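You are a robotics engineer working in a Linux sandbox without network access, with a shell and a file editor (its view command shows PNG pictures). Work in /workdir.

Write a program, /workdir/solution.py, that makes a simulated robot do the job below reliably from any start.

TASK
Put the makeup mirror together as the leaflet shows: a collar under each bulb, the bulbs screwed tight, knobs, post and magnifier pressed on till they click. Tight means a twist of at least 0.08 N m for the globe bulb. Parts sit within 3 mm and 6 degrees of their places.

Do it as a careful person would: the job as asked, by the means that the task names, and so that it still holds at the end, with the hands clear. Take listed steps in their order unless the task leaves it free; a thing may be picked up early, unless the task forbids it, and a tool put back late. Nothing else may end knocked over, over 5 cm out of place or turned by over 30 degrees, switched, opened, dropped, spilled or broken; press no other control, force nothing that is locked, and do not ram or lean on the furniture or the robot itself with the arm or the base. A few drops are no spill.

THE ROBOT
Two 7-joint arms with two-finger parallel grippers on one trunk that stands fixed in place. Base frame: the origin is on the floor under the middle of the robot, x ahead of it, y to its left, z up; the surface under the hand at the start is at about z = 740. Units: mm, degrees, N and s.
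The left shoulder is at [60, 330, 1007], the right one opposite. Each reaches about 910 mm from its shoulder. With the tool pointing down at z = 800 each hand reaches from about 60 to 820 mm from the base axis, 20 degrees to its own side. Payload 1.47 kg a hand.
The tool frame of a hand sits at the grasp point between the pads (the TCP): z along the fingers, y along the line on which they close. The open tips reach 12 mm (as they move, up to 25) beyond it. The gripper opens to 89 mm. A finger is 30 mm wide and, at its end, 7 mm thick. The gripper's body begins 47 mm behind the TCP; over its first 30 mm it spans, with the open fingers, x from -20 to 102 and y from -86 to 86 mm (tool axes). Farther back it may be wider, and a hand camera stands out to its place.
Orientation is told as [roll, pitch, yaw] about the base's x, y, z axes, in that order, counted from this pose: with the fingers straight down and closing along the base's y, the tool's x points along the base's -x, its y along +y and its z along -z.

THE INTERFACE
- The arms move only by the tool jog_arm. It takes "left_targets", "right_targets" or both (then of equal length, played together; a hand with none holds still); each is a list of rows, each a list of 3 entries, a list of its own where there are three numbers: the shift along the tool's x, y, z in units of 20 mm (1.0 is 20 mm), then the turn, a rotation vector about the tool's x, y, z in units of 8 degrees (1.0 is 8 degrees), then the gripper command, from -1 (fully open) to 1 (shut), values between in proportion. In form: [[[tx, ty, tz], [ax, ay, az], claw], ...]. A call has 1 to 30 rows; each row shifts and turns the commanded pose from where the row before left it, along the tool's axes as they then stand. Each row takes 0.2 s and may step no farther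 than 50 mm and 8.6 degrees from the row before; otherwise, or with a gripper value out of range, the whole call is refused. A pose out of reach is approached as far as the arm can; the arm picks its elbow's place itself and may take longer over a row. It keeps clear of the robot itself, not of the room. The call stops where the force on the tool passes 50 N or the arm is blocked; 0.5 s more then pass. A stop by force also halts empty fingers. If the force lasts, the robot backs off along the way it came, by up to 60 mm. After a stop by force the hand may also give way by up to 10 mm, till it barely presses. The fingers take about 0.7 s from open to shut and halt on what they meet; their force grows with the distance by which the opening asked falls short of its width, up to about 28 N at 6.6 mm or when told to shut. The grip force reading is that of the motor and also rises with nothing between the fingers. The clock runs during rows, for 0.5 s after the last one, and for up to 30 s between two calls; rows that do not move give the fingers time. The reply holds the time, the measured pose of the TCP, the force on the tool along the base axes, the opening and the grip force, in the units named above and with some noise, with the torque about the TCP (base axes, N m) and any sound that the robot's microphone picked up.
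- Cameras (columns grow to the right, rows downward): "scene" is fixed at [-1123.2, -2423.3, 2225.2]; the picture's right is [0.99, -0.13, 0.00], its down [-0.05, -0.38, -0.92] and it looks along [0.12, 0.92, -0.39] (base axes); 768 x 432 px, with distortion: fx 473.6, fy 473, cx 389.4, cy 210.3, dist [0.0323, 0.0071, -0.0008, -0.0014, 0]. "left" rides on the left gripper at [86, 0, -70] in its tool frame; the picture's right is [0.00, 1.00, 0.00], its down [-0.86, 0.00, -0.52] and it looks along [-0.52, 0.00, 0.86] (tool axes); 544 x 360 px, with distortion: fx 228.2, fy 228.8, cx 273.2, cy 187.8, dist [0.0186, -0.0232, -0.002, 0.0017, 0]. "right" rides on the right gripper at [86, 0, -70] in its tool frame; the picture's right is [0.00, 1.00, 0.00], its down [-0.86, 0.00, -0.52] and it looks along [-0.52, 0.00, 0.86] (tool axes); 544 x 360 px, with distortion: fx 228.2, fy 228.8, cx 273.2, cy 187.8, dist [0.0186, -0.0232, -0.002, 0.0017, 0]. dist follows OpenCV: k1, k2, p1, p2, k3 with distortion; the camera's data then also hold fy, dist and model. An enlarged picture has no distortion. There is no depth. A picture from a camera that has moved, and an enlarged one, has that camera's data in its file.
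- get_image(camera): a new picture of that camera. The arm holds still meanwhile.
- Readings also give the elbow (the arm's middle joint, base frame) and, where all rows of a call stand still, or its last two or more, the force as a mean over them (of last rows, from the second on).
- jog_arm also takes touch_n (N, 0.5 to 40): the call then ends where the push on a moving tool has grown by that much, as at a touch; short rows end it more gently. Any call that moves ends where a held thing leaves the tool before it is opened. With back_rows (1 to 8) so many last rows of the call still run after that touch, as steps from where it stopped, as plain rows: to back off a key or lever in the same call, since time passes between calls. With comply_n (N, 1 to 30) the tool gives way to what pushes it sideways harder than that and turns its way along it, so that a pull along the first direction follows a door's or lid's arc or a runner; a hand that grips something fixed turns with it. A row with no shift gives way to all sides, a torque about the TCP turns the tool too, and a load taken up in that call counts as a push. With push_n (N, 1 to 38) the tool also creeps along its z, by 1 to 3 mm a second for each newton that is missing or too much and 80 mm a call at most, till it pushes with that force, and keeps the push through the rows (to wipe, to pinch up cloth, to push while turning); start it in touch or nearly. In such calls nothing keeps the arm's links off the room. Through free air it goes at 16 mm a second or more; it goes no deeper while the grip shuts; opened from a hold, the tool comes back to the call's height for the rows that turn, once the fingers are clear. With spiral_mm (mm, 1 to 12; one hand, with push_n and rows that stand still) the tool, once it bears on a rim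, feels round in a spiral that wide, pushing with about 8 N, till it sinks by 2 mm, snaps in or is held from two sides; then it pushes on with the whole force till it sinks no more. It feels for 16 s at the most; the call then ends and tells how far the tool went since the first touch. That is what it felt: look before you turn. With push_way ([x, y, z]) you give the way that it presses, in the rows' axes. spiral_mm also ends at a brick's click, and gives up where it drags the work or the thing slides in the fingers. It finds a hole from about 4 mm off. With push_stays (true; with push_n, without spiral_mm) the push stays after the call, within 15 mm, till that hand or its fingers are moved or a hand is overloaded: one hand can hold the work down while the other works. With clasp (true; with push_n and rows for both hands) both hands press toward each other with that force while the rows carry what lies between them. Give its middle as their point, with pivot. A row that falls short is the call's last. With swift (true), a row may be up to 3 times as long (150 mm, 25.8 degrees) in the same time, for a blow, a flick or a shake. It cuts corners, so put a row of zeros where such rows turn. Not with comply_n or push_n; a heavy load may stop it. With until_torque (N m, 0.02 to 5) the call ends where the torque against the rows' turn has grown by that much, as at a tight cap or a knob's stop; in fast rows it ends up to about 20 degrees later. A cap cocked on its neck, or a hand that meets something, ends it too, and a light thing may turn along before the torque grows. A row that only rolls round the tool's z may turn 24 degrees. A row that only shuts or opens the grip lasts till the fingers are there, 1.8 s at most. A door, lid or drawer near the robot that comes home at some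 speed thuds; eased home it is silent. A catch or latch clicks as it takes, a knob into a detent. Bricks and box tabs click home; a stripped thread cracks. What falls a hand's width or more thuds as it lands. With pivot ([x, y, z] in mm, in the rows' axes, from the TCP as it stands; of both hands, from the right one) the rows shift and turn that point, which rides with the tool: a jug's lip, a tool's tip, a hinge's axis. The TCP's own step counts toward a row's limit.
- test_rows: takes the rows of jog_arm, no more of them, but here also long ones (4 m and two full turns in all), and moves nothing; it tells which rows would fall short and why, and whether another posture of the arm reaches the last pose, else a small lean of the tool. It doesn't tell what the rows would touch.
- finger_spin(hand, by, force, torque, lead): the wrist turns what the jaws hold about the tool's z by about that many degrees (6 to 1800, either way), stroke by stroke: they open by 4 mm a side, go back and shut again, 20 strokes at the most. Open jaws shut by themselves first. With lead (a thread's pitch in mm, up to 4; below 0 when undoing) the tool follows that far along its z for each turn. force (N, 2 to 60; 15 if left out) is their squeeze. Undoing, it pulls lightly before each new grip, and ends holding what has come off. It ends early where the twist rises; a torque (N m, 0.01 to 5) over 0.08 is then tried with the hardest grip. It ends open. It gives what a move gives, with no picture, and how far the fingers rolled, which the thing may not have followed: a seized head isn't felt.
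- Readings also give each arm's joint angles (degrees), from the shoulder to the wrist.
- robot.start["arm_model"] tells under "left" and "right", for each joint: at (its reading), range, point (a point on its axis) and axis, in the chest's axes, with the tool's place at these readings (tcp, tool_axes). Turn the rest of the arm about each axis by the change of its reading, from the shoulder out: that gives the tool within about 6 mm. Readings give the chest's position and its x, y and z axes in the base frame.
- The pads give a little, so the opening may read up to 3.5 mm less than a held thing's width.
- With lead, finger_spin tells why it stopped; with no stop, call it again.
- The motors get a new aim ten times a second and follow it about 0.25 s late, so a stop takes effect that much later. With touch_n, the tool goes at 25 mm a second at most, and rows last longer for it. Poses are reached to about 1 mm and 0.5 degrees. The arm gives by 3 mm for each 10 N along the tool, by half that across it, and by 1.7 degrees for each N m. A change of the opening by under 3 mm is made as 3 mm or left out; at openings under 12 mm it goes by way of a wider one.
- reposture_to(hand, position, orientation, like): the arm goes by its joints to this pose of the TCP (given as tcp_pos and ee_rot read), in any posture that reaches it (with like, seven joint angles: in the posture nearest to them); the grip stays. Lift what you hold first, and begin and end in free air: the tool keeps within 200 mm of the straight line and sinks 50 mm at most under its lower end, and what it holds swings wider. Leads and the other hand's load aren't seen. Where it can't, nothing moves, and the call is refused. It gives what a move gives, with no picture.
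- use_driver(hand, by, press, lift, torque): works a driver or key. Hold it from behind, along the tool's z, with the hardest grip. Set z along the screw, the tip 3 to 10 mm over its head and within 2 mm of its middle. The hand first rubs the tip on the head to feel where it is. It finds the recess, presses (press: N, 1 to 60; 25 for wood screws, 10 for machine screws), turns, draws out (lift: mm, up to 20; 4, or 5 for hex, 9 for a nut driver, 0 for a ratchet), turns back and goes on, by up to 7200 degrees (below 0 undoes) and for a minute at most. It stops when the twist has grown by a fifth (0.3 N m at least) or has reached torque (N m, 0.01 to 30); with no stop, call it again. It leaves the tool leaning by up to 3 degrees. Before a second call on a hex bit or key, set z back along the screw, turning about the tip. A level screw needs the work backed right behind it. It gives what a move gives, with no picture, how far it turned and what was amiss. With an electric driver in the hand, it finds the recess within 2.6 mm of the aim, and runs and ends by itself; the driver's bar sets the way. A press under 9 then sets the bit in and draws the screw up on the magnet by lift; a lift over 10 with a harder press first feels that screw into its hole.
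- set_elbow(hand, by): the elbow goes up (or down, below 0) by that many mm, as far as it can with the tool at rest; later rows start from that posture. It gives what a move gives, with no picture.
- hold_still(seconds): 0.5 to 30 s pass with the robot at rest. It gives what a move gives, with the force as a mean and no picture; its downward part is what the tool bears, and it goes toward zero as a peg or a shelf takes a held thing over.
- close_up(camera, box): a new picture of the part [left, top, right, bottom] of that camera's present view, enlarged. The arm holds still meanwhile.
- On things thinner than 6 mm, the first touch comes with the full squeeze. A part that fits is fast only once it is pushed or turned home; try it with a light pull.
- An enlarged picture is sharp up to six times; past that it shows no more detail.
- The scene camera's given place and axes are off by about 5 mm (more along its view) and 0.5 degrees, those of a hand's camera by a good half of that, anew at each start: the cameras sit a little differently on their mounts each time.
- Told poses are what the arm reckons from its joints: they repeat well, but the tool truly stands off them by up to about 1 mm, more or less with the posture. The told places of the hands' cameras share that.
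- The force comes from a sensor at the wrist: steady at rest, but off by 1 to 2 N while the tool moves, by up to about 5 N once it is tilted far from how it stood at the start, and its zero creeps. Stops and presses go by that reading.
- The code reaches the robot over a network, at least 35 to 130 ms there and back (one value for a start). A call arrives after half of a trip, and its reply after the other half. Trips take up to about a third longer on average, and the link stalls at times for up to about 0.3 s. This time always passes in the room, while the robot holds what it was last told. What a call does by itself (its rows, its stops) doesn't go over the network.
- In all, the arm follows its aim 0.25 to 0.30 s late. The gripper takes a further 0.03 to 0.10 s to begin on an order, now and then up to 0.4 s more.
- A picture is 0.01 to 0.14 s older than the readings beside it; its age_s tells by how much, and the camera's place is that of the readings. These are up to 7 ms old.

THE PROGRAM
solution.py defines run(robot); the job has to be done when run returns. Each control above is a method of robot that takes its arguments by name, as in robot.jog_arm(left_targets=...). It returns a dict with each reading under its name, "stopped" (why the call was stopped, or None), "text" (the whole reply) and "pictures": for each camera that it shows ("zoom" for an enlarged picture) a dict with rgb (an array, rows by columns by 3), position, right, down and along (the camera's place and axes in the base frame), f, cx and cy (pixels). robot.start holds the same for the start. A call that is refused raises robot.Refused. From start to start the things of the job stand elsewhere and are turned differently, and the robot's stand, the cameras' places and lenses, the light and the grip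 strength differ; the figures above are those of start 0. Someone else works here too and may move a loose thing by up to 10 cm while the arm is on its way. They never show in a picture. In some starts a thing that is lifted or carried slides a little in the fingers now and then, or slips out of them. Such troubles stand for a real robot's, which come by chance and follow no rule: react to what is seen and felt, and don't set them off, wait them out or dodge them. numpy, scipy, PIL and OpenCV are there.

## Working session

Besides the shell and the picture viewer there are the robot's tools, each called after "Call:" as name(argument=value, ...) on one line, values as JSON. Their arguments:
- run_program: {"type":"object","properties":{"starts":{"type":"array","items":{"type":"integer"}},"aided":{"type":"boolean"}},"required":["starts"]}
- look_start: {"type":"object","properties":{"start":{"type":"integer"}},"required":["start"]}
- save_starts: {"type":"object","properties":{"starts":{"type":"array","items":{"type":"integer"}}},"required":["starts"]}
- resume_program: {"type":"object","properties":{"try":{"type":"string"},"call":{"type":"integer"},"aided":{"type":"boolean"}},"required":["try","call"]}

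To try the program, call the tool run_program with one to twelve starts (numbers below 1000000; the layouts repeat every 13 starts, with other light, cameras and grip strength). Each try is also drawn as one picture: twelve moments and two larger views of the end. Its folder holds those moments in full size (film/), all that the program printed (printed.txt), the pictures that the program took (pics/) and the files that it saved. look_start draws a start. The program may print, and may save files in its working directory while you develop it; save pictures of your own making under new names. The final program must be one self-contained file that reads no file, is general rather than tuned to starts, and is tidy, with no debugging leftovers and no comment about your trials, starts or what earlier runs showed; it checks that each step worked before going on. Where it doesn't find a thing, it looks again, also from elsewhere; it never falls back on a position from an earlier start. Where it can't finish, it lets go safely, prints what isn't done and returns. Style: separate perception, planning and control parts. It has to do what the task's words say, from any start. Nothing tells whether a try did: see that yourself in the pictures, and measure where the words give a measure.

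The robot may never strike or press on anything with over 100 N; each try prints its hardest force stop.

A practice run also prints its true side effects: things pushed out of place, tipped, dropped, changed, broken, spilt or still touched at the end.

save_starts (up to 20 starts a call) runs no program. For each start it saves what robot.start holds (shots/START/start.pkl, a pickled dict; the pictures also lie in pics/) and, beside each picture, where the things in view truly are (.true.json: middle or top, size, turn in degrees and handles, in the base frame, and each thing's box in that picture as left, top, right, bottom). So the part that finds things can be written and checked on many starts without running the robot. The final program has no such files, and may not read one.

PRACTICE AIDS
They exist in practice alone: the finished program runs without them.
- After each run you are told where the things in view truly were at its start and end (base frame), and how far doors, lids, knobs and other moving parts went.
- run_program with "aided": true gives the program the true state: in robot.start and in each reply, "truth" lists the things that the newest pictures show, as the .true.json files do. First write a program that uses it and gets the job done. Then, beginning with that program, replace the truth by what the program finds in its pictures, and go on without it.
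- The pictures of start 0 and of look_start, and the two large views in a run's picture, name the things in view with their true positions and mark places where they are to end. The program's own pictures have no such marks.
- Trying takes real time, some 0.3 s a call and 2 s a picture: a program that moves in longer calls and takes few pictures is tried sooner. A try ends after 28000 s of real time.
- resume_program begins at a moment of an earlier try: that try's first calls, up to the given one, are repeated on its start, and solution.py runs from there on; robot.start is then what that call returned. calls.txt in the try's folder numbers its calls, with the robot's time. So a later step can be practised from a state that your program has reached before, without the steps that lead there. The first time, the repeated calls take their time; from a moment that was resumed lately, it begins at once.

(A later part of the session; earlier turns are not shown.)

View /workdir/runs/002_start1/pics/000_scene.png

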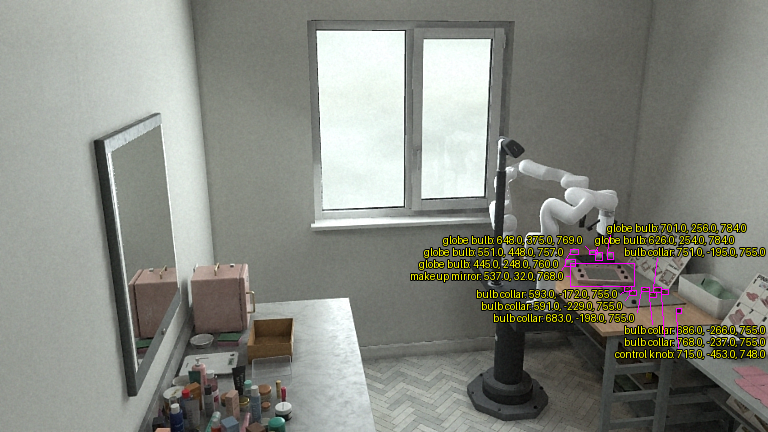

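```bash
cd /workdir; cat > /tmp/lay.py <<'E'
import json, numpy as np
for s in range(13):
    seen={}
    for c in ['scene','left','right']:
        for t in json.load(open(f'shots/{s}/pics/000_{c}.true.json'))['things']:
            seen[(t['name'],tuple(t['centre']))]=t
    print('== start',s)
    for k in sorted(seen):
        t=seen[k]; print('  ',t['name'],t['centre'],t['size'],'yaw',t['yaw'],'tilt',t['tilt'],t['foot_top_z'], {a:b for a,b in t.items() if a not in('name','centre','size','yaw','tilt','foot_top_z','box')} or '')
E
python3 /tmp/lay.py
python3 - <<'E'
import pickle, numpy as np, cv2
rows=[]
for s in range(13):
    d=pickle.load(open(f'/workdir/shots/{s}/start.pkl','rb'))
    im=np.hstack([d['pictures']['left']['rgb'][::-1,::-1],d['pictures']['right']['rgb'][::-1,::-1]]).copy()
    cv2.putText(im,str(s),(10,340),0,1,(255,0,0),2)
    rows.append(im)
for i in range(0,13,4):
    cv2.imwrite(f'/tmp/m{i}.png',np.vstack(rows[i:i+4])[:,:,::-1])
E
```

```text
== start 0
   bulb collar [609.0, -453.0, 755.0] [36.0, 36.0, 13.0] yaw 5.0 tilt 0 [749.0, 762.0] 
   bulb collar [635.0, -285.0, 755.0] [36.0, 36.0, 13.0] yaw -98.0 tilt 0 [749.0, 762.0] 
   bulb collar [678.0, -418.0, 755.0] [36.0, 36.0, 13.0] yaw -138.0 tilt 0 [749.0, 762.0] 
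   bulb collar [702.0, -295.0, 755.0] [36.0, 36.0, 13.0] yaw -98.0 tilt 0 [749.0, 762.0] 
   bulb collar [769.0, -304.0, 755.0] [36.0, 36.0, 13.0] yaw -98.0 tilt 0 [749.0, 762.0] 
   bulb collar [773.0, -389.0, 755.0] [36.0, 36.0, 13.0] yaw 114.0 tilt 0 [749.0, 762.0] 
   control knob [506.0, -400.0, 757.0] [24.0, 24.0, 16.0] yaw -89.0 tilt 0 [749.0, 765.0] 
   control knob [742.0, -479.0, 757.0] [24.0, 24.0, 16.0] yaw -31.0 tilt 0 [749.0, 765.0] 
   globe bulb [511.0, 225.0, 757.0] [40.0, 40.0, 61.0] yaw 180.0 tilt 70 [720.0, 794.0] 
   globe bulb [596.0, 314.0, 769.0] [40.0, 40.0, 61.0] yaw -47.0 tilt 90 [749.0, 789.0] 
   globe bulb [651.0, 310.0, 769.0] [40.0, 40.0, 61.0] yaw 122.0 tilt 90 [749.0, 789.0] 
   globe bulb [726.0, 160.0, 784.0] [40.0, 40.0, 61.0] yaw -98.0 tilt 0 [753.0, 814.0] 
   globe bulb [800.0, 149.0, 784.0] [40.0, 40.0, 61.0] yaw -98.0 tilt 0 [753.0, 814.0] 
   globe bulb [868.0, 221.0, 769.0] [40.0, 40.0, 61.0] yaw 144.0 tilt 90 [749.0, 789.0] 
   magnifier post [563.0, -277.0, 770.0] [18.0, 18.0, 34.0] yaw -98.0 tilt 0 [753.0, 787.0] 
   makeup mirror [681.0, -81.0, 769.0] [304.0, 260.0, 40.0] yaw -98.0 tilt 0 [749.0, 789.0] 
== start 1
   bulb collar [591.0, -229.0, 755.0] [36.0, 36.0, 13.0] yaw -163.0 tilt 0 [749.0, 762.0] 
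   bulb collar [593.0, -172.0, 755.0] [36.0, 36.0, 13.0] yaw 14.0 tilt 0 [749.0, 762.0] 
   bulb collar [683.0, -198.0, 755.0] [36.0, 36.0, 13.0] yaw -88.0 tilt 0 [749.0, 762.0] 
   bulb collar [686.0, -266.0, 755.0] [36.0, 36.0, 13.0] yaw -88.0 tilt 0 [749.0, 762.0] 
   bulb collar [751.0, -195.0, 755.0] [36.0, 36.0, 13.0] yaw -88.0 tilt 0 [749.0, 762.0] 
   bulb collar [768.0, -237.0, 755.0] [36.0, 36.0, 13.0] yaw 116.0 tilt 0 [749.0, 762.0] 
   control knob [536.0, -346.0, 757.0] [24.0, 24.0, 16.0] yaw 99.0 tilt 0 [749.0, 765.0] 
   control knob [715.0, -453.0, 748.0] [24.0, 24.0, 16.0] yaw 1.0 tilt 0 [740.0, 756.0] 
   globe bulb [363.0, 358.0, 760.0] [40.0, 40.0, 61.0] yaw -82.0 tilt 90 [736.0, 783.0] 
   globe bulb [445.0, 248.0, 760.0] [40.0, 40.0, 61.0] yaw 1.0 tilt 90 [740.0, 780.0] 
   globe bulb [551.0, 448.0, 757.0] [40.0, 40.0, 61.0] yaw 138.0 tilt 70 [724.0, 789.0] 
   globe bulb [626.0, 254.0, 784.0] [40.0, 40.0, 61.0] yaw -88.0 tilt 0 [753.0, 814.0] 
   globe bulb [648.0, 375.0, 769.0] [40.0, 40.0, 61.0] yaw -55.0 tilt 90 [743.0, 795.0] 
   globe bulb [701.0, 256.0, 784.0] [40.0, 40.0, 61.0] yaw -88.0 tilt 0 [753.0, 814.0] 
   magnifier post [543.0, -205.0, 770.0] [18.0, 18.0, 34.0] yaw -88.0 tilt 0 [753.0, 787.0] 
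   makeup mirror [537.0, 32.0, 768.0] [304.0, 260.0, 40.0] yaw 166.0 tilt 1 [746.0, 790.0] 
== start 2
   bulb collar [626.0, -213.0, 755.0] [36.0, 36.0, 13.0] yaw -170.0 tilt 0 [749.0, 762.0] 
   bulb collar [710.0, -169.0, 755.0] [36.0, 36.0, 13.0] yaw -85.0 tilt 0 [749.0, 762.0] 
   bulb collar [714.0, -464.0, 746.0] [36.0, 36.0, 13.0] yaw -115.0 tilt 0 [740.0, 753.0] 
   bulb collar [788.0, -202.0, 755.0] [36.0, 36.0, 13.0] yaw -87.0 tilt 0 [749.0, 762.0] 
   bulb collar [792.0, -269.0, 755.0] [36.0, 36.0, 13.0] yaw -87.0 tilt 0 [749.0, 762.0] 
   bulb collar [836.0, -434.0, 746.0] [36.0, 36.0, 13.0] yaw -57.0 tilt 0 [740.0, 753.0] 
   control knob [636.0, -467.0, 748.0] [24.0, 24.0, 16.0] yaw -161.0 tilt 0 [740.0, 756.0] 
   control knob [720.0, -330.0, 757.0] [24.0, 24.0, 16.0] yaw 59.0 tilt 0 [749.0, 765.0] 
   globe bulb [446.0, 118.0, 757.0] [40.0, 40.0, 61.0] yaw -123.0 tilt 70 [724.0, 789.0] 
   globe bulb [489.0, 202.0, 769.0] [40.0, 40.0, 61.0] yaw 79.0 tilt 90 [749.0, 789.0] 
   globe bulb [508.0, 383.0, 769.0] [40.0, 40.0, 61.0] yaw 146.0 tilt 90 [749.0, 789.0] 
   globe bulb [519.0, 313.0, 769.0] [40.0, 40.0, 61.0] yaw 9.0 tilt 90 [749.0, 789.0] 
   globe bulb [589.0, 388.0, 769.0] [40.0, 40.0, 61.0] yaw 28.0 tilt 90 [749.0, 789.0] 
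   globe bulb [767.0, 396.0, 769.0] [40.0, 40.0, 61.0] yaw 132.0 tilt 90 [749.0, 789.0] 
   magnifier post [581.0, -215.0, 770.0] [18.0, 18.0, 34.0] yaw -87.0 tilt 0 [753.0, 787.0] 
   makeup mirror [658.0, 0.0, 769.0] [304.0, 260.0, 40.0] yaw -87.0 tilt 0 [749.0, 789.0] 
== start 3
   bulb collar [594.0, -237.0, 755.0] [36.0, 36.0, 13.0] yaw -174.0 tilt 0 [749.0, 762.0] 
   bulb collar [599.0, -324.0, 755.0] [36.0, 36.0, 13.0] yaw 84.0 tilt 0 [749.0, 762.0] 
   bulb collar [664.0, -271.0, 755.0] [36.0, 36.0, 13.0] yaw -90.0 tilt 0 [749.0, 762.0] 
   bulb collar [670.0, -355.0, 755.0] [36.0, 36.0, 13.0] yaw -90.0 tilt 0 [749.0, 762.0] 
   bulb collar [732.0, -271.0, 755.0] [36.0, 36.0, 13.0] yaw -90.0 tilt 0 [749.0, 762.0] 
   bulb collar [746.0, -392.0, 755.0] [36.0, 36.0, 13.0] yaw 59.0 tilt 0 [749.0, 762.0] 
   control knob [492.0, -447.0, 757.0] [24.0, 24.0, 16.0] yaw 166.0 tilt 0 [749.0, 765.0] 
   control knob [715.0, -502.0, 748.0] [24.0, 24.0, 16.0] yaw -60.0 tilt 0 [740.0, 756.0] 
   globe bulb [338.0, 112.0, 757.0] [40.0, 40.0, 61.0] yaw -13.0 tilt 70 [720.0, 794.0] 
   globe bulb [473.0, 303.0, 769.0] [40.0, 40.0, 61.0] yaw 33.0 tilt 90 [742.0, 796.0] 
   globe bulb [615.0, 351.0, 760.0] [40.0, 40.0, 61.0] yaw 10.0 tilt 90 [736.0, 783.0] 
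   globe bulb [622.0, 257.0, 784.0] [40.0, 40.0, 61.0] yaw -90.0 tilt 0 [753.0, 814.0] 
   globe bulb [690.0, 315.0, 769.0] [40.0, 40.0, 61.0] yaw 49.0 tilt 90 [741.0, 797.0] 
   globe bulb [757.0, 280.0, 766.0] [40.0, 40.0, 61.0] yaw 41.0 tilt 70 [730.0, 802.0] 
   magnifier post [524.0, -273.0, 770.0] [18.0, 18.0, 34.0] yaw -90.0 tilt 0 [753.0, 787.0] 
   makeup mirror [613.0, -63.0, 769.0] [304.0, 260.0, 40.0] yaw -90.0 tilt 0 [749.0, 789.0] 
== start 4
   bulb collar [599.0, -337.0, 755.0] [36.0, 36.0, 13.0] yaw 156.0 tilt 0 [749.0, 762.0] 
   bulb collar [632.0, -220.0, 755.0] [36.0, 36.0, 13.0] yaw -95.0 tilt 0 [749.0, 762.0] 
   bulb collar [671.0, -402.0, 755.0] [36.0, 36.0, 13.0] yaw -130.0 tilt 0 [749.0, 762.0] 
   bulb collar [692.0, -194.0, 755.0] [36.0, 36.0, 13.0] yaw 155.0 tilt 0 [749.0, 762.0] 
   bulb collar [750.0, -248.0, 755.0] [36.0, 36.0, 13.0] yaw -150.0 tilt 0 [749.0, 762.0] 
   bulb collar [751.0, -398.0, 755.0] [36.0, 36.0, 13.0] yaw -19.0 tilt 0 [749.0, 762.0] 
   control knob [532.0, -458.0, 748.0] [24.0, 24.0, 16.0] yaw 169.0 tilt 0 [740.0, 756.0] 
   control knob [723.0, -326.0, 757.0] [24.0, 24.0, 16.0] yaw 170.0 tilt 0 [749.0, 765.0] 
   globe bulb [500.0, 190.0, 760.0] [40.0, 40.0, 61.0] yaw -109.0 tilt 90 [740.0, 780.0] 
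   globe bulb [567.0, 253.0, 769.0] [40.0, 40.0, 61.0] yaw -90.0 tilt 90 [749.0, 789.0] 
   globe bulb [606.0, 367.0, 769.0] [40.0, 40.0, 61.0] yaw -157.0 tilt 90 [749.0, 789.0] 
   globe bulb [708.0, 303.0, 784.0] [40.0, 40.0, 61.0] yaw -95.0 tilt 0 [753.0, 814.0] 
   globe bulb [766.0, 368.0, 769.0] [40.0, 40.0, 61.0] yaw 53.0 tilt 90 [749.0, 789.0] 
   globe bulb [776.0, 221.0, 784.0] [40.0, 40.0, 61.0] yaw -31.0 tilt 0 [753.0, 814.0] 
   magnifier post [584.0, -246.0, 758.0] [18.0, 18.0, 34.0] yaw -50.0 tilt 90 [745.0, 770.0] 
   makeup mirror [668.0, -15.0, 769.0] [304.0, 260.0, 40.0] yaw -95.0 tilt 0 [749.0, 789.0] 
== start 5
   bulb collar [532.0, -402.0, 755.0] [36.0, 36.0, 13.0] yaw -85.0 tilt 0 [749.0, 762.0] 
   bulb collar [605.0, -255.0, 755.0] [36.0, 36.0, 13.0] yaw -94.0 tilt 0 [749.0, 762.0] 
   bulb collar [654.0, -233.0, 755.0] [36.0, 36.0, 13.0] yaw -25.0 tilt 0 [749.0, 762.0] 
   bulb collar [702.0, -304.0, 755.0] [36.0, 36.0, 13.0] yaw -145.0 tilt 0 [749.0, 762.0] 
   bulb collar [740.0, -264.0, 755.0] [36.0, 36.0, 13.0] yaw -94.0 tilt 0 [749.0, 762.0] 
   bulb collar [760.0, -333.0, 755.0] [36.0, 36.0, 13.0] yaw 169.0 tilt 0 [749.0, 762.0] 
   control knob [457.0, -390.0, 757.0] [24.0, 24.0, 16.0] yaw -143.0 tilt 0 [749.0, 765.0] 
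   control knob [720.0, -402.0, 757.0] [24.0, 24.0, 16.0] yaw 67.0 tilt 0 [749.0, 765.0] 
   globe bulb [510.0, 212.0, 769.0] [40.0, 40.0, 61.0] yaw 68.0 tilt 90 [742.0, 796.0] 
   globe bulb [535.0, 336.0, 769.0] [40.0, 40.0, 61.0] yaw 10.0 tilt 90 [745.0, 792.0] 
   globe bulb [586.0, 200.0, 784.0] [40.0, 40.0, 61.0] yaw -94.0 tilt 0 [753.0, 814.0] 
   globe bulb [625.0, 338.0, 769.0] [40.0, 40.0, 61.0] yaw -42.0 tilt 90 [741.0, 797.0] 
   globe bulb [753.0, 388.0, 757.0] [40.0, 40.0, 61.0] yaw 101.0 tilt 70 [720.0, 794.0] 
   globe bulb [803.0, 255.0, 766.0] [40.0, 40.0, 61.0] yaw -36.0 tilt 70 [734.0, 798.0] 
   magnifier post [533.0, -252.0, 770.0] [18.0, 18.0, 34.0] yaw -94.0 tilt 0 [753.0, 787.0] 
   makeup mirror [584.0, -46.0, 768.0] [304.0, 260.0, 40.0] yaw -9.0 tilt 1 [746.0, 789.0] 
== start 6
   bulb collar [622.0, -416.0, 755.0] [36.0, 36.0, 13.0] yaw -161.0 tilt 0 [749.0, 762.0] 
   bulb collar [657.0, -237.0, 755.0] [36.0, 36.0, 13.0] yaw 86.0 tilt 0 [749.0, 762.0] 
   bulb collar [731.0, -244.0, 755.0] [36.0, 36.0, 13.0] yaw -92.0 tilt 0 [749.0, 762.0] 
   bulb collar [734.0, -485.0, 746.0] [36.0, 36.0, 13.0] yaw 58.0 tilt 0 [740.0, 753.0] 
   bulb collar [737.0, -376.0, 755.0] [36.0, 36.0, 13.0] yaw -25.0 tilt 0 [749.0, 762.0] 
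   bulb collar [772.0, -247.0, 755.0] [36.0, 36.0, 13.0] yaw 71.0 tilt 0 [749.0, 762.0] 
   control knob [596.0, -360.0, 757.0] [24.0, 24.0, 16.0] yaw -85.0 tilt 0 [749.0, 765.0] 
   control knob [795.0, -462.0, 748.0] [24.0, 24.0, 16.0] yaw 9.0 tilt 0 [740.0, 756.0] 
   globe bulb [451.0, 222.0, 760.0] [40.0, 40.0, 61.0] yaw -10.0 tilt 90 [734.0, 786.0] 
   globe bulb [540.0, 299.0, 769.0] [40.0, 40.0, 61.0] yaw 86.0 tilt 90 [742.0, 796.0] 
   globe bulb [590.0, 367.0, 761.0] [40.0, 40.0, 61.0] yaw 14.0 tilt 95 [735.0, 787.0] 
   globe bulb [746.0, 395.0, 757.0] [40.0, 40.0, 61.0] yaw 134.0 tilt 70 [724.0, 790.0] 
   globe bulb [827.0, 331.0, 769.0] [40.0, 40.0, 61.0] yaw -72.0 tilt 90 [741.0, 797.0] 
   globe bulb [864.0, 291.0, 769.0] [40.0, 40.0, 61.0] yaw 7.0 tilt 90 [747.0, 791.0] 
   magnifier post [591.0, -241.0, 770.0] [18.0, 18.0, 34.0] yaw -92.0 tilt 0 [753.0, 787.0] 
   makeup mirror [688.0, -35.0, 769.0] [304.0, 260.0, 40.0] yaw -92.0 tilt 0 [749.0, 789.0] 
== start 7
   bulb collar [623.0, -185.0, 755.0] [36.0, 36.0, 13.0] yaw -93.0 tilt 0 [749.0, 762.0] 
   bulb collar [637.0, -227.0, 755.0] [36.0, 36.0, 13.0] yaw -79.0 tilt 0 [749.0, 762.0] 
   bulb collar [691.0, -189.0, 755.0] [36.0, 36.0, 13.0] yaw -93.0 tilt 0 [749.0, 762.0] 
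   bulb collar [710.0, -258.0, 755.0] [36.0, 36.0, 13.0] yaw -95.0 tilt 0 [749.0, 762.0] 
   bulb collar [735.0, -191.0, 755.0] [36.0, 36.0, 13.0] yaw -43.0 tilt 0 [749.0, 762.0] 
   bulb collar [772.0, -335.0, 755.0] [36.0, 36.0, 13.0] yaw 81.0 tilt 0 [749.0, 762.0] 
   control knob [482.0, -322.0, 757.0] [24.0, 24.0, 16.0] yaw -78.0 tilt 0 [749.0, 765.0] 
   control knob [687.0, -443.0, 748.0] [24.0, 24.0, 16.0] yaw 146.0 tilt 0 [740.0, 756.0] 
   globe bulb [493.0, 423.0, 757.0] [40.0, 40.0, 61.0] yaw 12.0 tilt 70 [720.0, 793.0] 
   globe bulb [602.0, 270.0, 784.0] [40.0, 40.0, 61.0] yaw -93.0 tilt 0 [753.0, 814.0] 
   globe bulb [619.0, 402.0, 769.0] [40.0, 40.0, 61.0] yaw -5.0 tilt 90 [745.0, 792.0] 
   globe bulb [694.0, 400.0, 769.0] [40.0, 40.0, 61.0] yaw -140.0 tilt 90 [745.0, 792.0] 
   globe bulb [737.0, 420.0, 760.0] [40.0, 40.0, 61.0] yaw 135.0 tilt 90 [732.0, 787.0] 
   globe bulb [843.0, 353.0, 766.0] [40.0, 40.0, 61.0] yaw 22.0 tilt 70 [732.0, 800.0] 
   magnifier post [551.0, -182.0, 770.0] [18.0, 18.0, 34.0] yaw -93.0 tilt 0 [753.0, 787.0] 
   makeup mirror [566.0, 106.0, 768.0] [304.0, 260.0, 40.0] yaw -6.0 tilt 1 [746.0, 789.0] 
== start 8
   bulb collar [585.0, -382.0, 755.0] [36.0, 36.0, 13.0] yaw 77.0 tilt 0 [749.0, 762.0] 
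   bulb collar [608.0, -267.0, 755.0] [36.0, 36.0, 13.0] yaw 123.0 tilt 0 [749.0, 762.0] 
   bulb collar [674.0, -522.0, 746.0] [36.0, 36.0, 13.0] yaw 56.0 tilt 0 [740.0, 753.0] 
   bulb collar [681.0, -344.0, 755.0] [36.0, 36.0, 13.0] yaw -176.0 tilt 0 [749.0, 762.0] 
   bulb collar [685.0, -301.0, 755.0] [36.0, 36.0, 13.0] yaw -93.0 tilt 0 [749.0, 762.0] 
   bulb collar [753.0, -305.0, 755.0] [36.0, 36.0, 13.0] yaw -93.0 tilt 0 [749.0, 762.0] 
   control knob [618.0, -523.0, 748.0] [24.0, 24.0, 16.0] yaw 63.0 tilt 0 [740.0, 756.0] 
   control knob [718.0, -405.0, 757.0] [24.0, 24.0, 16.0] yaw -115.0 tilt 0 [749.0, 765.0] 
   globe bulb [467.0, 28.0, 760.0] [40.0, 40.0, 61.0] yaw -71.0 tilt 90 [740.0, 780.0] 
   globe bulb [542.0, 290.0, 769.0] [40.0, 40.0, 61.0] yaw 131.0 tilt 90 [749.0, 789.0] 
   globe bulb [669.0, 154.0, 784.0] [40.0, 40.0, 61.0] yaw -93.0 tilt 0 [753.0, 814.0] 
   globe bulb [704.0, 292.0, 769.0] [40.0, 40.0, 61.0] yaw 161.0 tilt 90 [749.0, 789.0] 
   globe bulb [791.0, 164.0, 771.0] [40.0, 40.0, 61.0] yaw -21.0 tilt 99 [746.0, 796.0] 
   globe bulb [795.0, 252.0, 769.0] [40.0, 40.0, 61.0] yaw -153.0 tilt 90 [749.0, 789.0] 
   magnifier post [545.0, -295.0, 770.0] [18.0, 18.0, 34.0] yaw -93.0 tilt 0 [753.0, 787.0] 
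   makeup mirror [646.0, -90.0, 769.0] [304.0, 260.0, 40.0] yaw -93.0 tilt 0 [749.0, 789.0] 
== start 9
   bulb collar [609.0, -317.0, 755.0] [36.0, 36.0, 13.0] yaw -96.0 tilt 0 [749.0, 762.0] 
   bulb collar [630.0, -387.0, 755.0] [36.0, 36.0, 13.0] yaw 70.0 tilt 0 [749.0, 762.0] 
   bulb collar [662.0, -557.0, 746.0] [36.0, 36.0, 13.0] yaw 100.0 tilt 0 [740.0, 753.0] 
   bulb collar [678.0, -328.0, 755.0] [36.0, 36.0, 13.0] yaw -10.0 tilt 0 [749.0, 762.0] 
   bulb collar [744.0, -431.0, 755.0] [36.0, 36.0, 13.0] yaw 102.0 tilt 0 [749.0, 762.0] 
   bulb collar [744.0, -332.0, 755.0] [36.0, 36.0, 13.0] yaw -96.0 tilt 0 [749.0, 762.0] 
   control knob [578.0, -470.0, 757.0] [24.0, 24.0, 16.0] yaw 101.0 tilt 0 [749.0, 765.0] 
   control knob [691.0, -410.0, 757.0] [24.0, 24.0, 16.0] yaw 80.0 tilt 0 [749.0, 765.0] 
   globe bulb [412.0, 90.0, 760.0] [40.0, 40.0, 61.0] yaw 14.0 tilt 90 [735.0, 785.0] 
   globe bulb [471.0, 6.0, 760.0] [40.0, 40.0, 61.0] yaw 19.0 tilt 90 [740.0, 780.0] 
   globe bulb [715.0, 287.0, 760.0] [40.0, 40.0, 61.0] yaw 7.0 tilt 90 [740.0, 780.0] 
   globe bulb [766.0, 251.0, 769.0] [40.0, 40.0, 61.0] yaw -42.0 tilt 90 [745.0, 792.0] 
   globe bulb [803.0, 62.0, 769.0] [40.0, 40.0, 61.0] yaw -64.0 tilt 90 [743.0, 795.0] 
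   globe bulb [828.0, 199.0, 769.0] [40.0, 40.0, 61.0] yaw 31.0 tilt 90 [742.0, 796.0] 
   magnifier post [533.0, -271.0, 758.0] [18.0, 18.0, 34.0] yaw -3.0 tilt 90 [747.0, 769.0] 
   makeup mirror [648.0, -112.0, 769.0] [304.0, 260.0, 40.0] yaw -96.0 tilt 0 [749.0, 789.0] 
== start 10
   bulb collar [625.0, -328.0, 746.0] [36.0, 36.0, 13.0] yaw 178.0 tilt 0 [740.0, 753.0] 
   bulb collar [677.0, -93.0, 755.0] [36.0, 36.0, 13.0] yaw -84.0 tilt 0 [749.0, 762.0] 
   bulb collar [725.0, -94.0, 755.0] [36.0, 36.0, 13.0] yaw -179.0 tilt 0 [749.0, 762.0] 
   bulb collar [765.0, -249.0, 755.0] [36.0, 36.0, 13.0] yaw 18.0 tilt 0 [749.0, 762.0] 
   bulb collar [792.0, -74.0, 755.0] [36.0, 36.0, 13.0] yaw -3.0 tilt 0 [749.0, 762.0] 
   bulb collar [801.0, -176.0, 755.0] [36.0, 36.0, 13.0] yaw 7.0 tilt 0 [749.0, 762.0] 
   control knob [682.0, -266.0, 757.0] [24.0, 24.0, 16.0] yaw 6.0 tilt 0 [749.0, 765.0] 
   control knob [853.0, -132.0, 757.0] [24.0, 24.0, 16.0] yaw -100.0 tilt 0 [749.0, 765.0] 
   globe bulb [463.0, 295.0, 760.0] [40.0, 40.0, 61.0] yaw 30.0 tilt 90 [740.0, 780.0] 
   globe bulb [487.0, 446.0, 769.0] [40.0, 40.0, 61.0] yaw -23.0 tilt 90 [742.0, 796.0] 
   globe bulb [564.0, 553.0, 757.0] [40.0, 40.0, 61.0] yaw 89.0 tilt 70 [722.0, 792.0] 
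   globe bulb [616.0, 590.0, 757.0] [40.0, 40.0, 61.0] yaw -5.0 tilt 70 [724.0, 789.0] 
   globe bulb [628.0, 494.0, 769.0] [40.0, 40.0, 61.0] yaw -16.0 tilt 90 [742.0, 796.0] 
   globe bulb [779.0, 393.0, 768.0] [40.0, 40.0, 61.0] yaw -111.0 tilt 86 [743.0, 794.0] 
   magnifier post [605.0, -103.0, 770.0] [18.0, 18.0, 34.0] yaw -84.0 tilt 0 [753.0, 787.0] 
   makeup mirror [671.0, 115.0, 769.0] [304.0, 260.0, 40.0] yaw -84.0 tilt 0 [749.0, 789.0] 
== start 11
   bulb collar [565.0, -464.0, 746.0] [36.0, 36.0, 13.0] yaw 47.0 tilt 0 [740.0, 753.0] 
   bulb collar [614.0, -208.0, 755.0] [36.0, 36.0, 13.0] yaw -91.0 tilt 0 [749.0, 762.0] 
   bulb collar [682.0, -208.0, 755.0] [36.0, 36.0, 13.0] yaw -91.0 tilt 0 [749.0, 762.0] 
   bulb collar [687.0, -253.0, 755.0] [36.0, 36.0, 13.0] yaw 3.0 tilt 0 [749.0, 762.0] 
   bulb collar [750.0, -209.0, 755.0] [36.0, 36.0, 13.0] yaw -91.0 tilt 0 [749.0, 762.0] 
   bulb collar [777.0, -314.0, 755.0] [36.0, 36.0, 13.0] yaw -82.0 tilt 0 [749.0, 762.0] 
   control knob [535.0, -280.0, 757.0] [24.0, 24.0, 16.0] yaw 152.0 tilt 0 [749.0, 765.0] 
   control knob [715.0, -386.0, 757.0] [24.0, 24.0, 16.0] yaw 131.0 tilt 0 [749.0, 765.0] 
   globe bulb [473.0, 294.0, 769.0] [40.0, 40.0, 61.0] yaw 108.0 tilt 90 [741.0, 796.0] 
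   globe bulb [493.0, 347.0, 769.0] [40.0, 40.0, 61.0] yaw -33.0 tilt 90 [741.0, 797.0] 
   globe bulb [645.0, 245.0, 784.0] [40.0, 40.0, 61.0] yaw -91.0 tilt 0 [753.0, 814.0] 
   globe bulb [646.0, 414.0, 760.0] [40.0, 40.0, 61.0] yaw -51.0 tilt 89 [736.0, 783.0] 
   globe bulb [679.0, 446.0, 757.0] [40.0, 40.0, 61.0] yaw -26.0 tilt 70 [720.0, 793.0] 
   globe bulb [738.0, 309.0, 799.0] [40.0, 40.0, 61.0] yaw 60.0 tilt 0 [768.0, 829.0] 
   magnifier post [554.0, -174.0, 758.0] [18.0, 18.0, 34.0] yaw 32.0 tilt 90 [747.0, 768.0] 
   makeup mirror [563.0, 51.0, 769.0] [304.0, 260.0, 40.0] yaw -103.0 tilt 0 [749.0, 789.0] 
== start 12
   bulb collar [585.0, -473.0, 755.0] [36.0, 36.0, 13.0] yaw -100.0 tilt 0 [749.0, 762.0] 
   bulb collar [597.0, -406.0, 755.0] [36.0, 36.0, 13.0] yaw -100.0 tilt 0 [749.0, 762.0] 
   bulb collar [649.0, -379.0, 755.0] [36.0, 36.0, 13.0] yaw 70.0 tilt 0 [749.0, 762.0] 
   bulb collar [682.0, -667.0, 746.0] [36.0, 36.0, 13.0] yaw -51.0 tilt 0 [740.0, 753.0] 
   bulb collar [731.0, -429.0, 755.0] [36.0, 36.0, 13.0] yaw -100.0 tilt 0 [749.0, 762.0] 
   bulb collar [734.0, -586.0, 755.0] [36.0, 36.0, 13.0] yaw -174.0 tilt 0 [749.0, 762.0] 
   control knob [561.0, -511.0, 757.0] [24.0, 24.0, 16.0] yaw 180.0 tilt 0 [749.0, 765.0] 
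   control knob [752.0, -495.0, 757.0] [24.0, 24.0, 16.0] yaw 4.0 tilt 0 [749.0, 765.0] 
   globe bulb [550.0, 144.0, 769.0] [40.0, 40.0, 61.0] yaw -24.0 tilt 90 [745.0, 792.0] 
   globe bulb [621.0, 176.0, 769.0] [40.0, 40.0, 61.0] yaw -122.0 tilt 90 [748.0, 790.0] 
   globe bulb [744.0, 159.0, 769.0] [40.0, 40.0, 61.0] yaw 20.0 tilt 90 [745.0, 792.0] 
   globe bulb [775.0, 23.0, 784.0] [40.0, 40.0, 61.0] yaw -100.0 tilt 0 [753.0, 814.0] 
   globe bulb [831.0, -16.0, 769.0] [40.0, 40.0, 61.0] yaw -83.0 tilt 90 [741.0, 797.0] 
   globe bulb [835.0, 113.0, 766.0] [40.0, 40.0, 61.0] yaw 112.0 tilt 70 [733.0, 798.0] 
   magnifier post [525.0, -395.0, 770.0] [18.0, 18.0, 34.0] yaw -100.0 tilt 0 [753.0, 787.0] 
   makeup mirror [564.0, -179.0, 768.0] [304.0, 260.0, 40.0] yaw 171.0 tilt 1 [746.0, 789.0] 
```

View /tmp/m0.png

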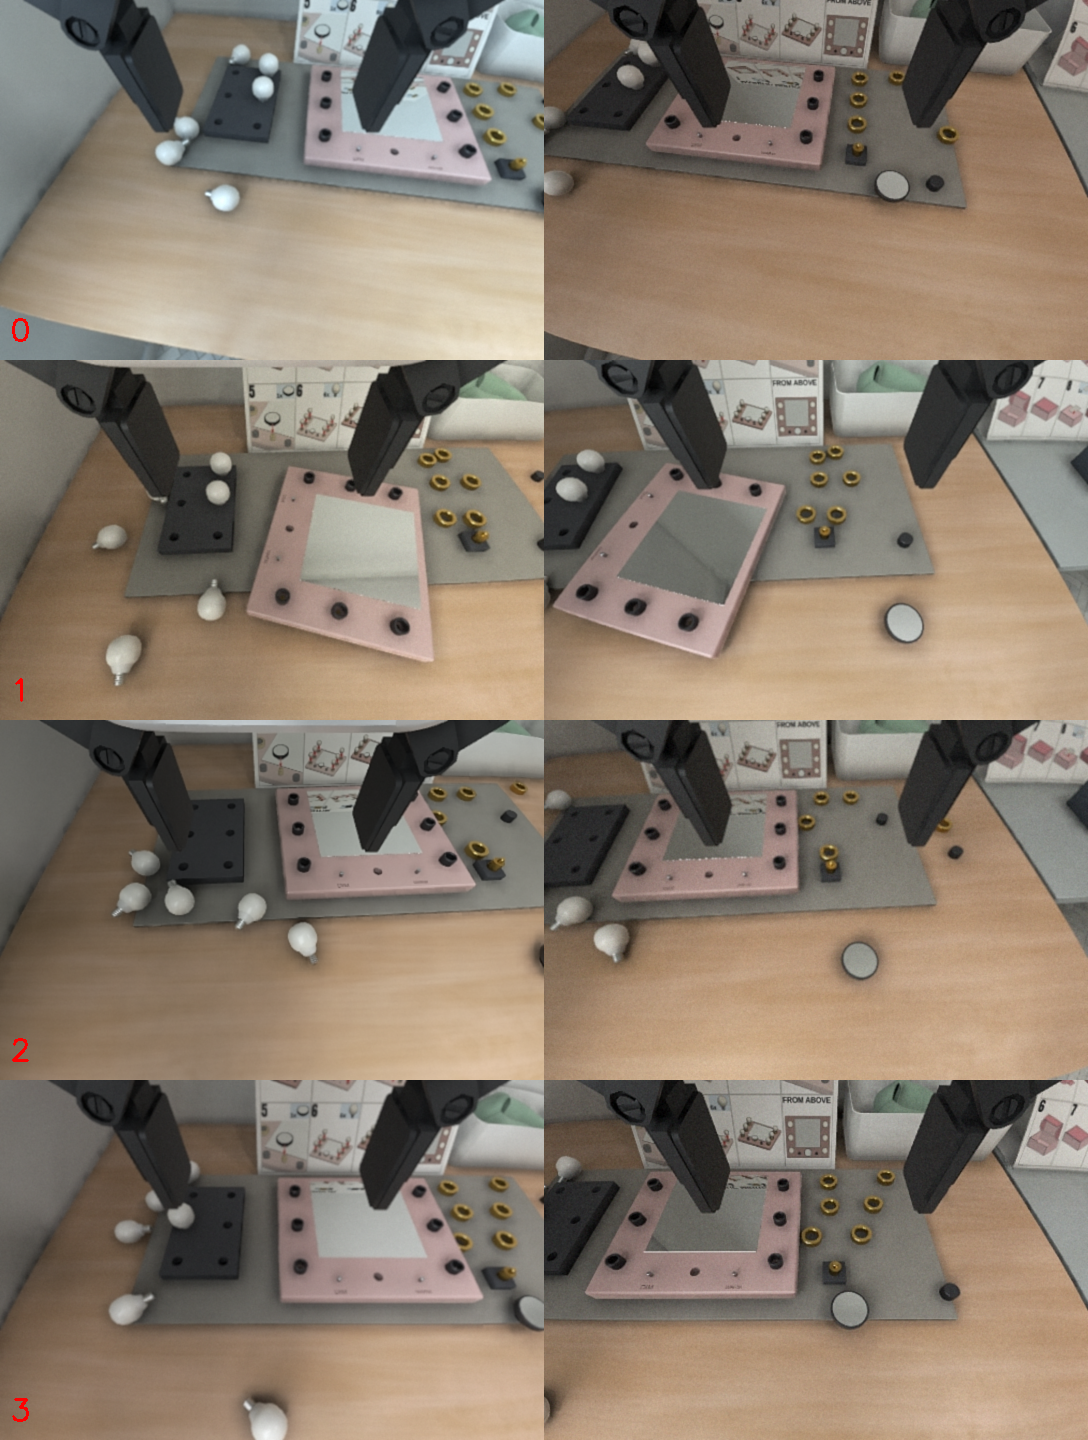

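View /tmp/m4.png

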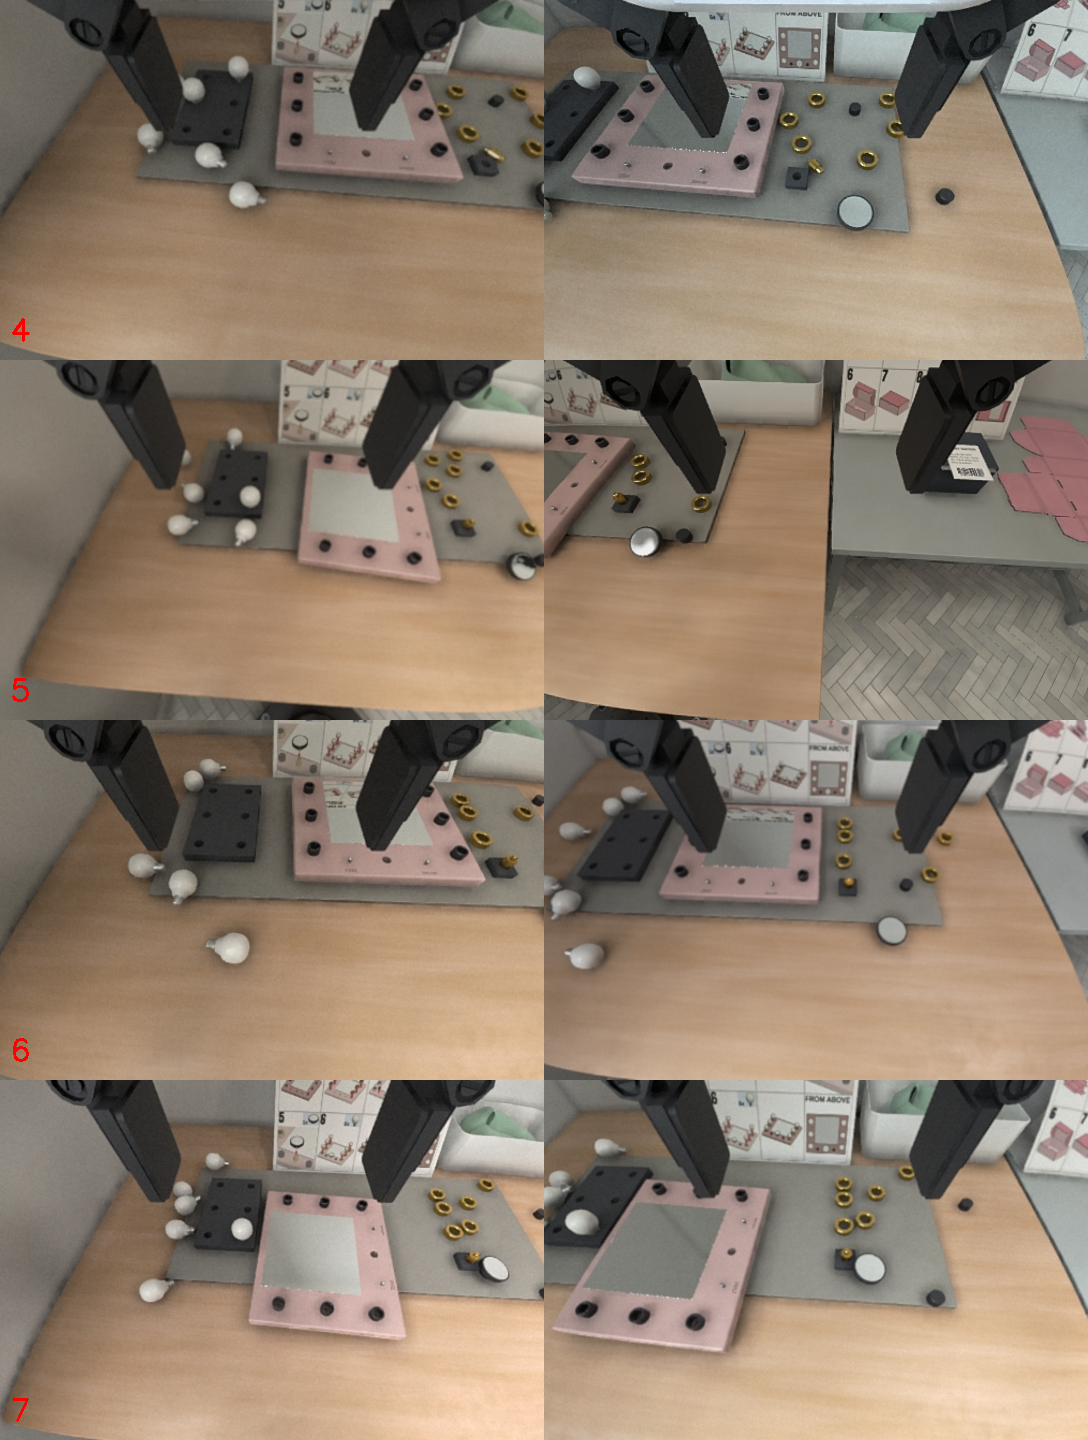

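View /tmp/m8.png

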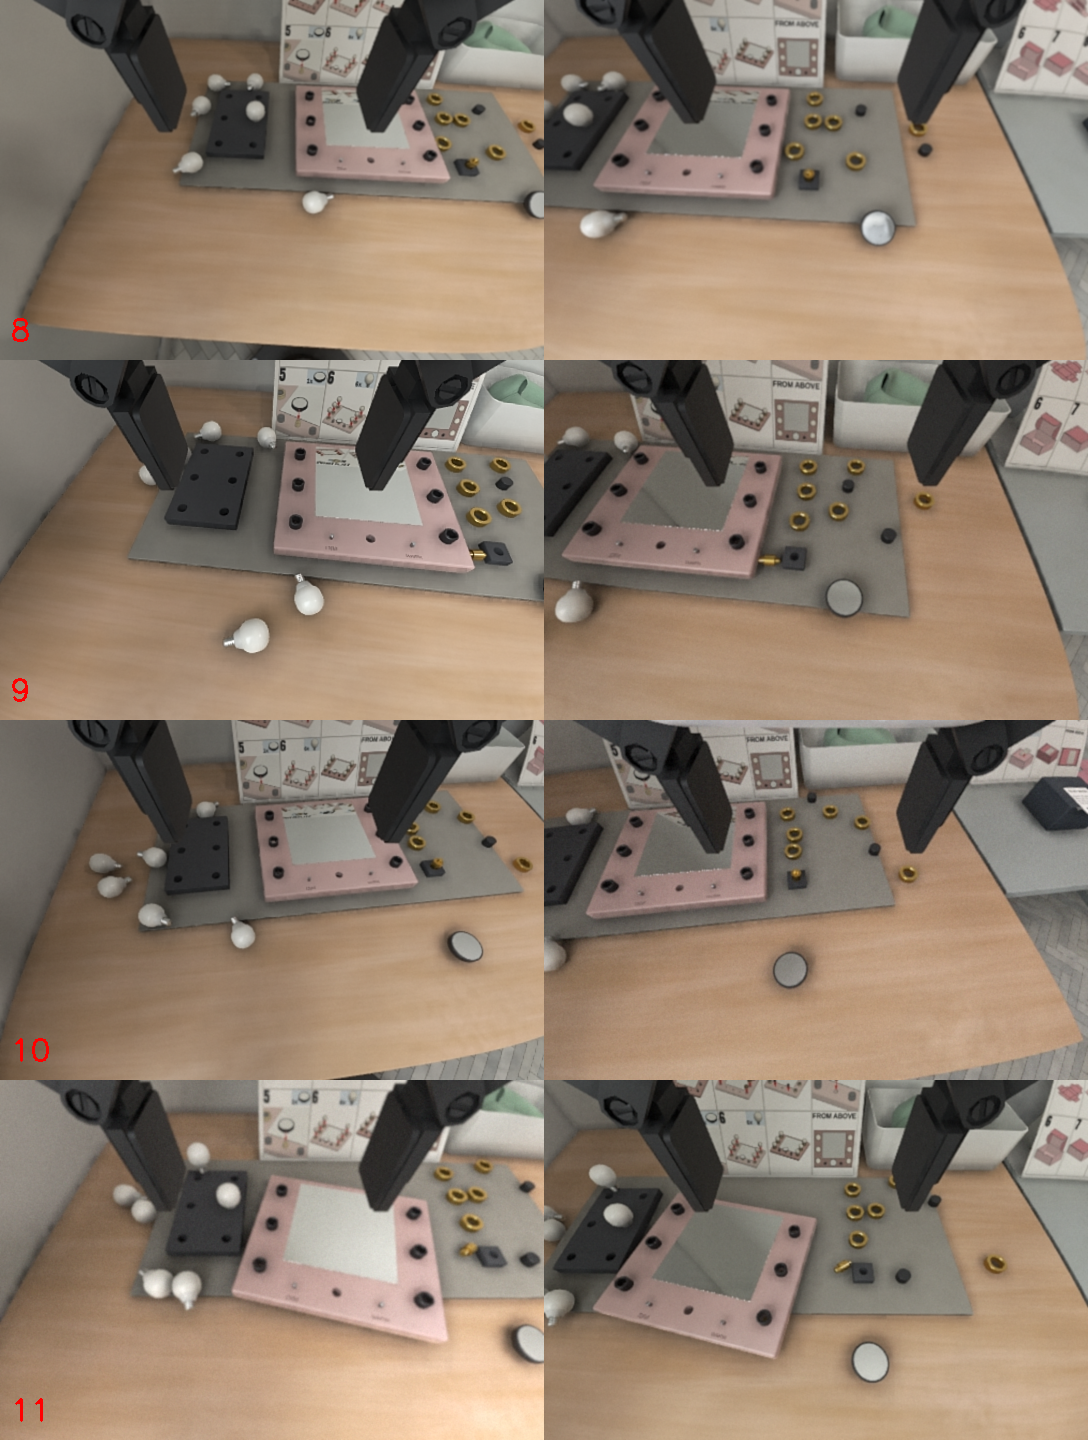

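View /tmp/m12.png

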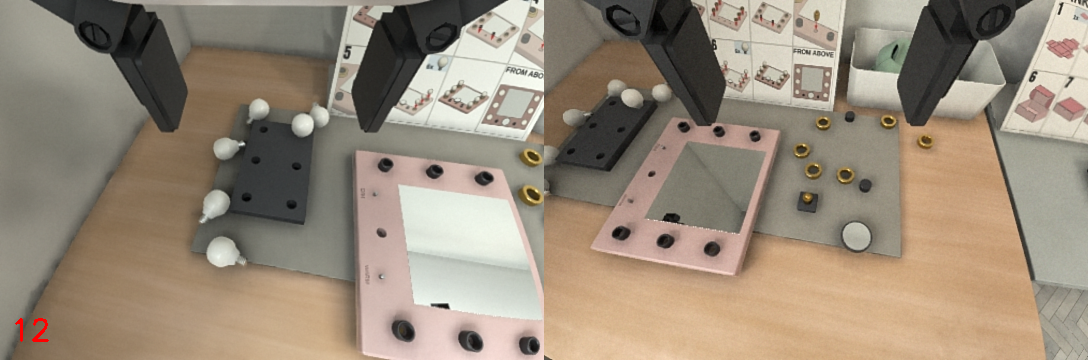

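```bash
mkdir -p /workdir/dev; cd /workdir; cat > dev/base.py <<'E'
import numpy as np, math, cv2, pickle, os, sys
from scipy.spatial.transform import Rotation as Rot
R0=np.diag([-1.,1.,-1.])
def rpy2R(rpy): return Rot.from_euler('xyz',rpy,degrees=True).as_matrix()@R0
def R2rpy(R): return Rot.from_matrix(R@R0.T).as_euler('xyz',degrees=True)
class Bot:
    def __init__(s,robot):
        s.r=robot; s.last=robot.start; s.claw={'left':-1.,'right':-1.}; s.n=0
    def pose(s,h): return np.array(s.last[h+'_tcp_pos'],float), rpy2R(s.last[h+'_ee_rot'])
    def rows(s,h,p,R,claw=None,step=40,astep=8,start=None):
        p0,Ra=start or s.pose(h)
        if claw is None: claw=s.claw[h]
        rv=Rot.from_matrix(Ra.T@R).as_rotvec()
        n=max(1,math.ceil(np.linalg.norm(p-p0)/step),math.ceil(np.degrees(np.linalg.norm(rv))/astep))
        out=[];Rc=Ra
        for i in range(n):
            d=Rc.T@(p-p0)/n
            out.append([(d/20).tolist(),(np.degrees(rv/n)/8).tolist(),claw])
            Rc=Rc@Rot.from_rotvec(rv/n).as_matrix()
        return out
    def jog(s,h,rows,**k):
        for i in range(0,len(rows),30):
            s.last=s.r.jog_arm(**{h+'_targets':rows[i:i+30]},**k)
            if s.last['stopped']: print('STOP',s.last['stopped']); break
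        s.claw[h]=rows[-1][2]
        return s.last
    def move(s,h,p,rpy,claw=None,step=40,astep=8,**k):
        R=rpy2R(rpy) if np.ndim(rpy)==1 else rpy
        return s.jog(h,s.rows(h,np.array(p,float),R,claw,step,astep),**k)
    def pic(s,h,box=None):
        r=s.r.get_image(camera=h) if box is None else s.r.close_up(camera=h,box=box)
        return r
E
cat > /tmp/a.py <<'E'
def run(robot):
    print(os.getcwd(), os.path.exists('/workdir/dev/base.py'), os.listdir('.'))
    b=Bot(robot)
    print(robot.start.get('truth'))
    r=b.move('right',[600,-130,960],[0,-40,0])
    print(r['text']); print(r.keys(), r['pictures'].keys())
    r=b.pic('right'); print(r['text']); print(r.keys())
    r=b.pic('right',[150,120,400,300]); print(r['text']); print({k:(v if k!='rgb' else v.shape) for k,v in r['pictures']['zoom'].items()})
    print(r.get('truth'))
E
cat dev/base.py /tmp/a.py > solution.py
```

```text
(no output)
```

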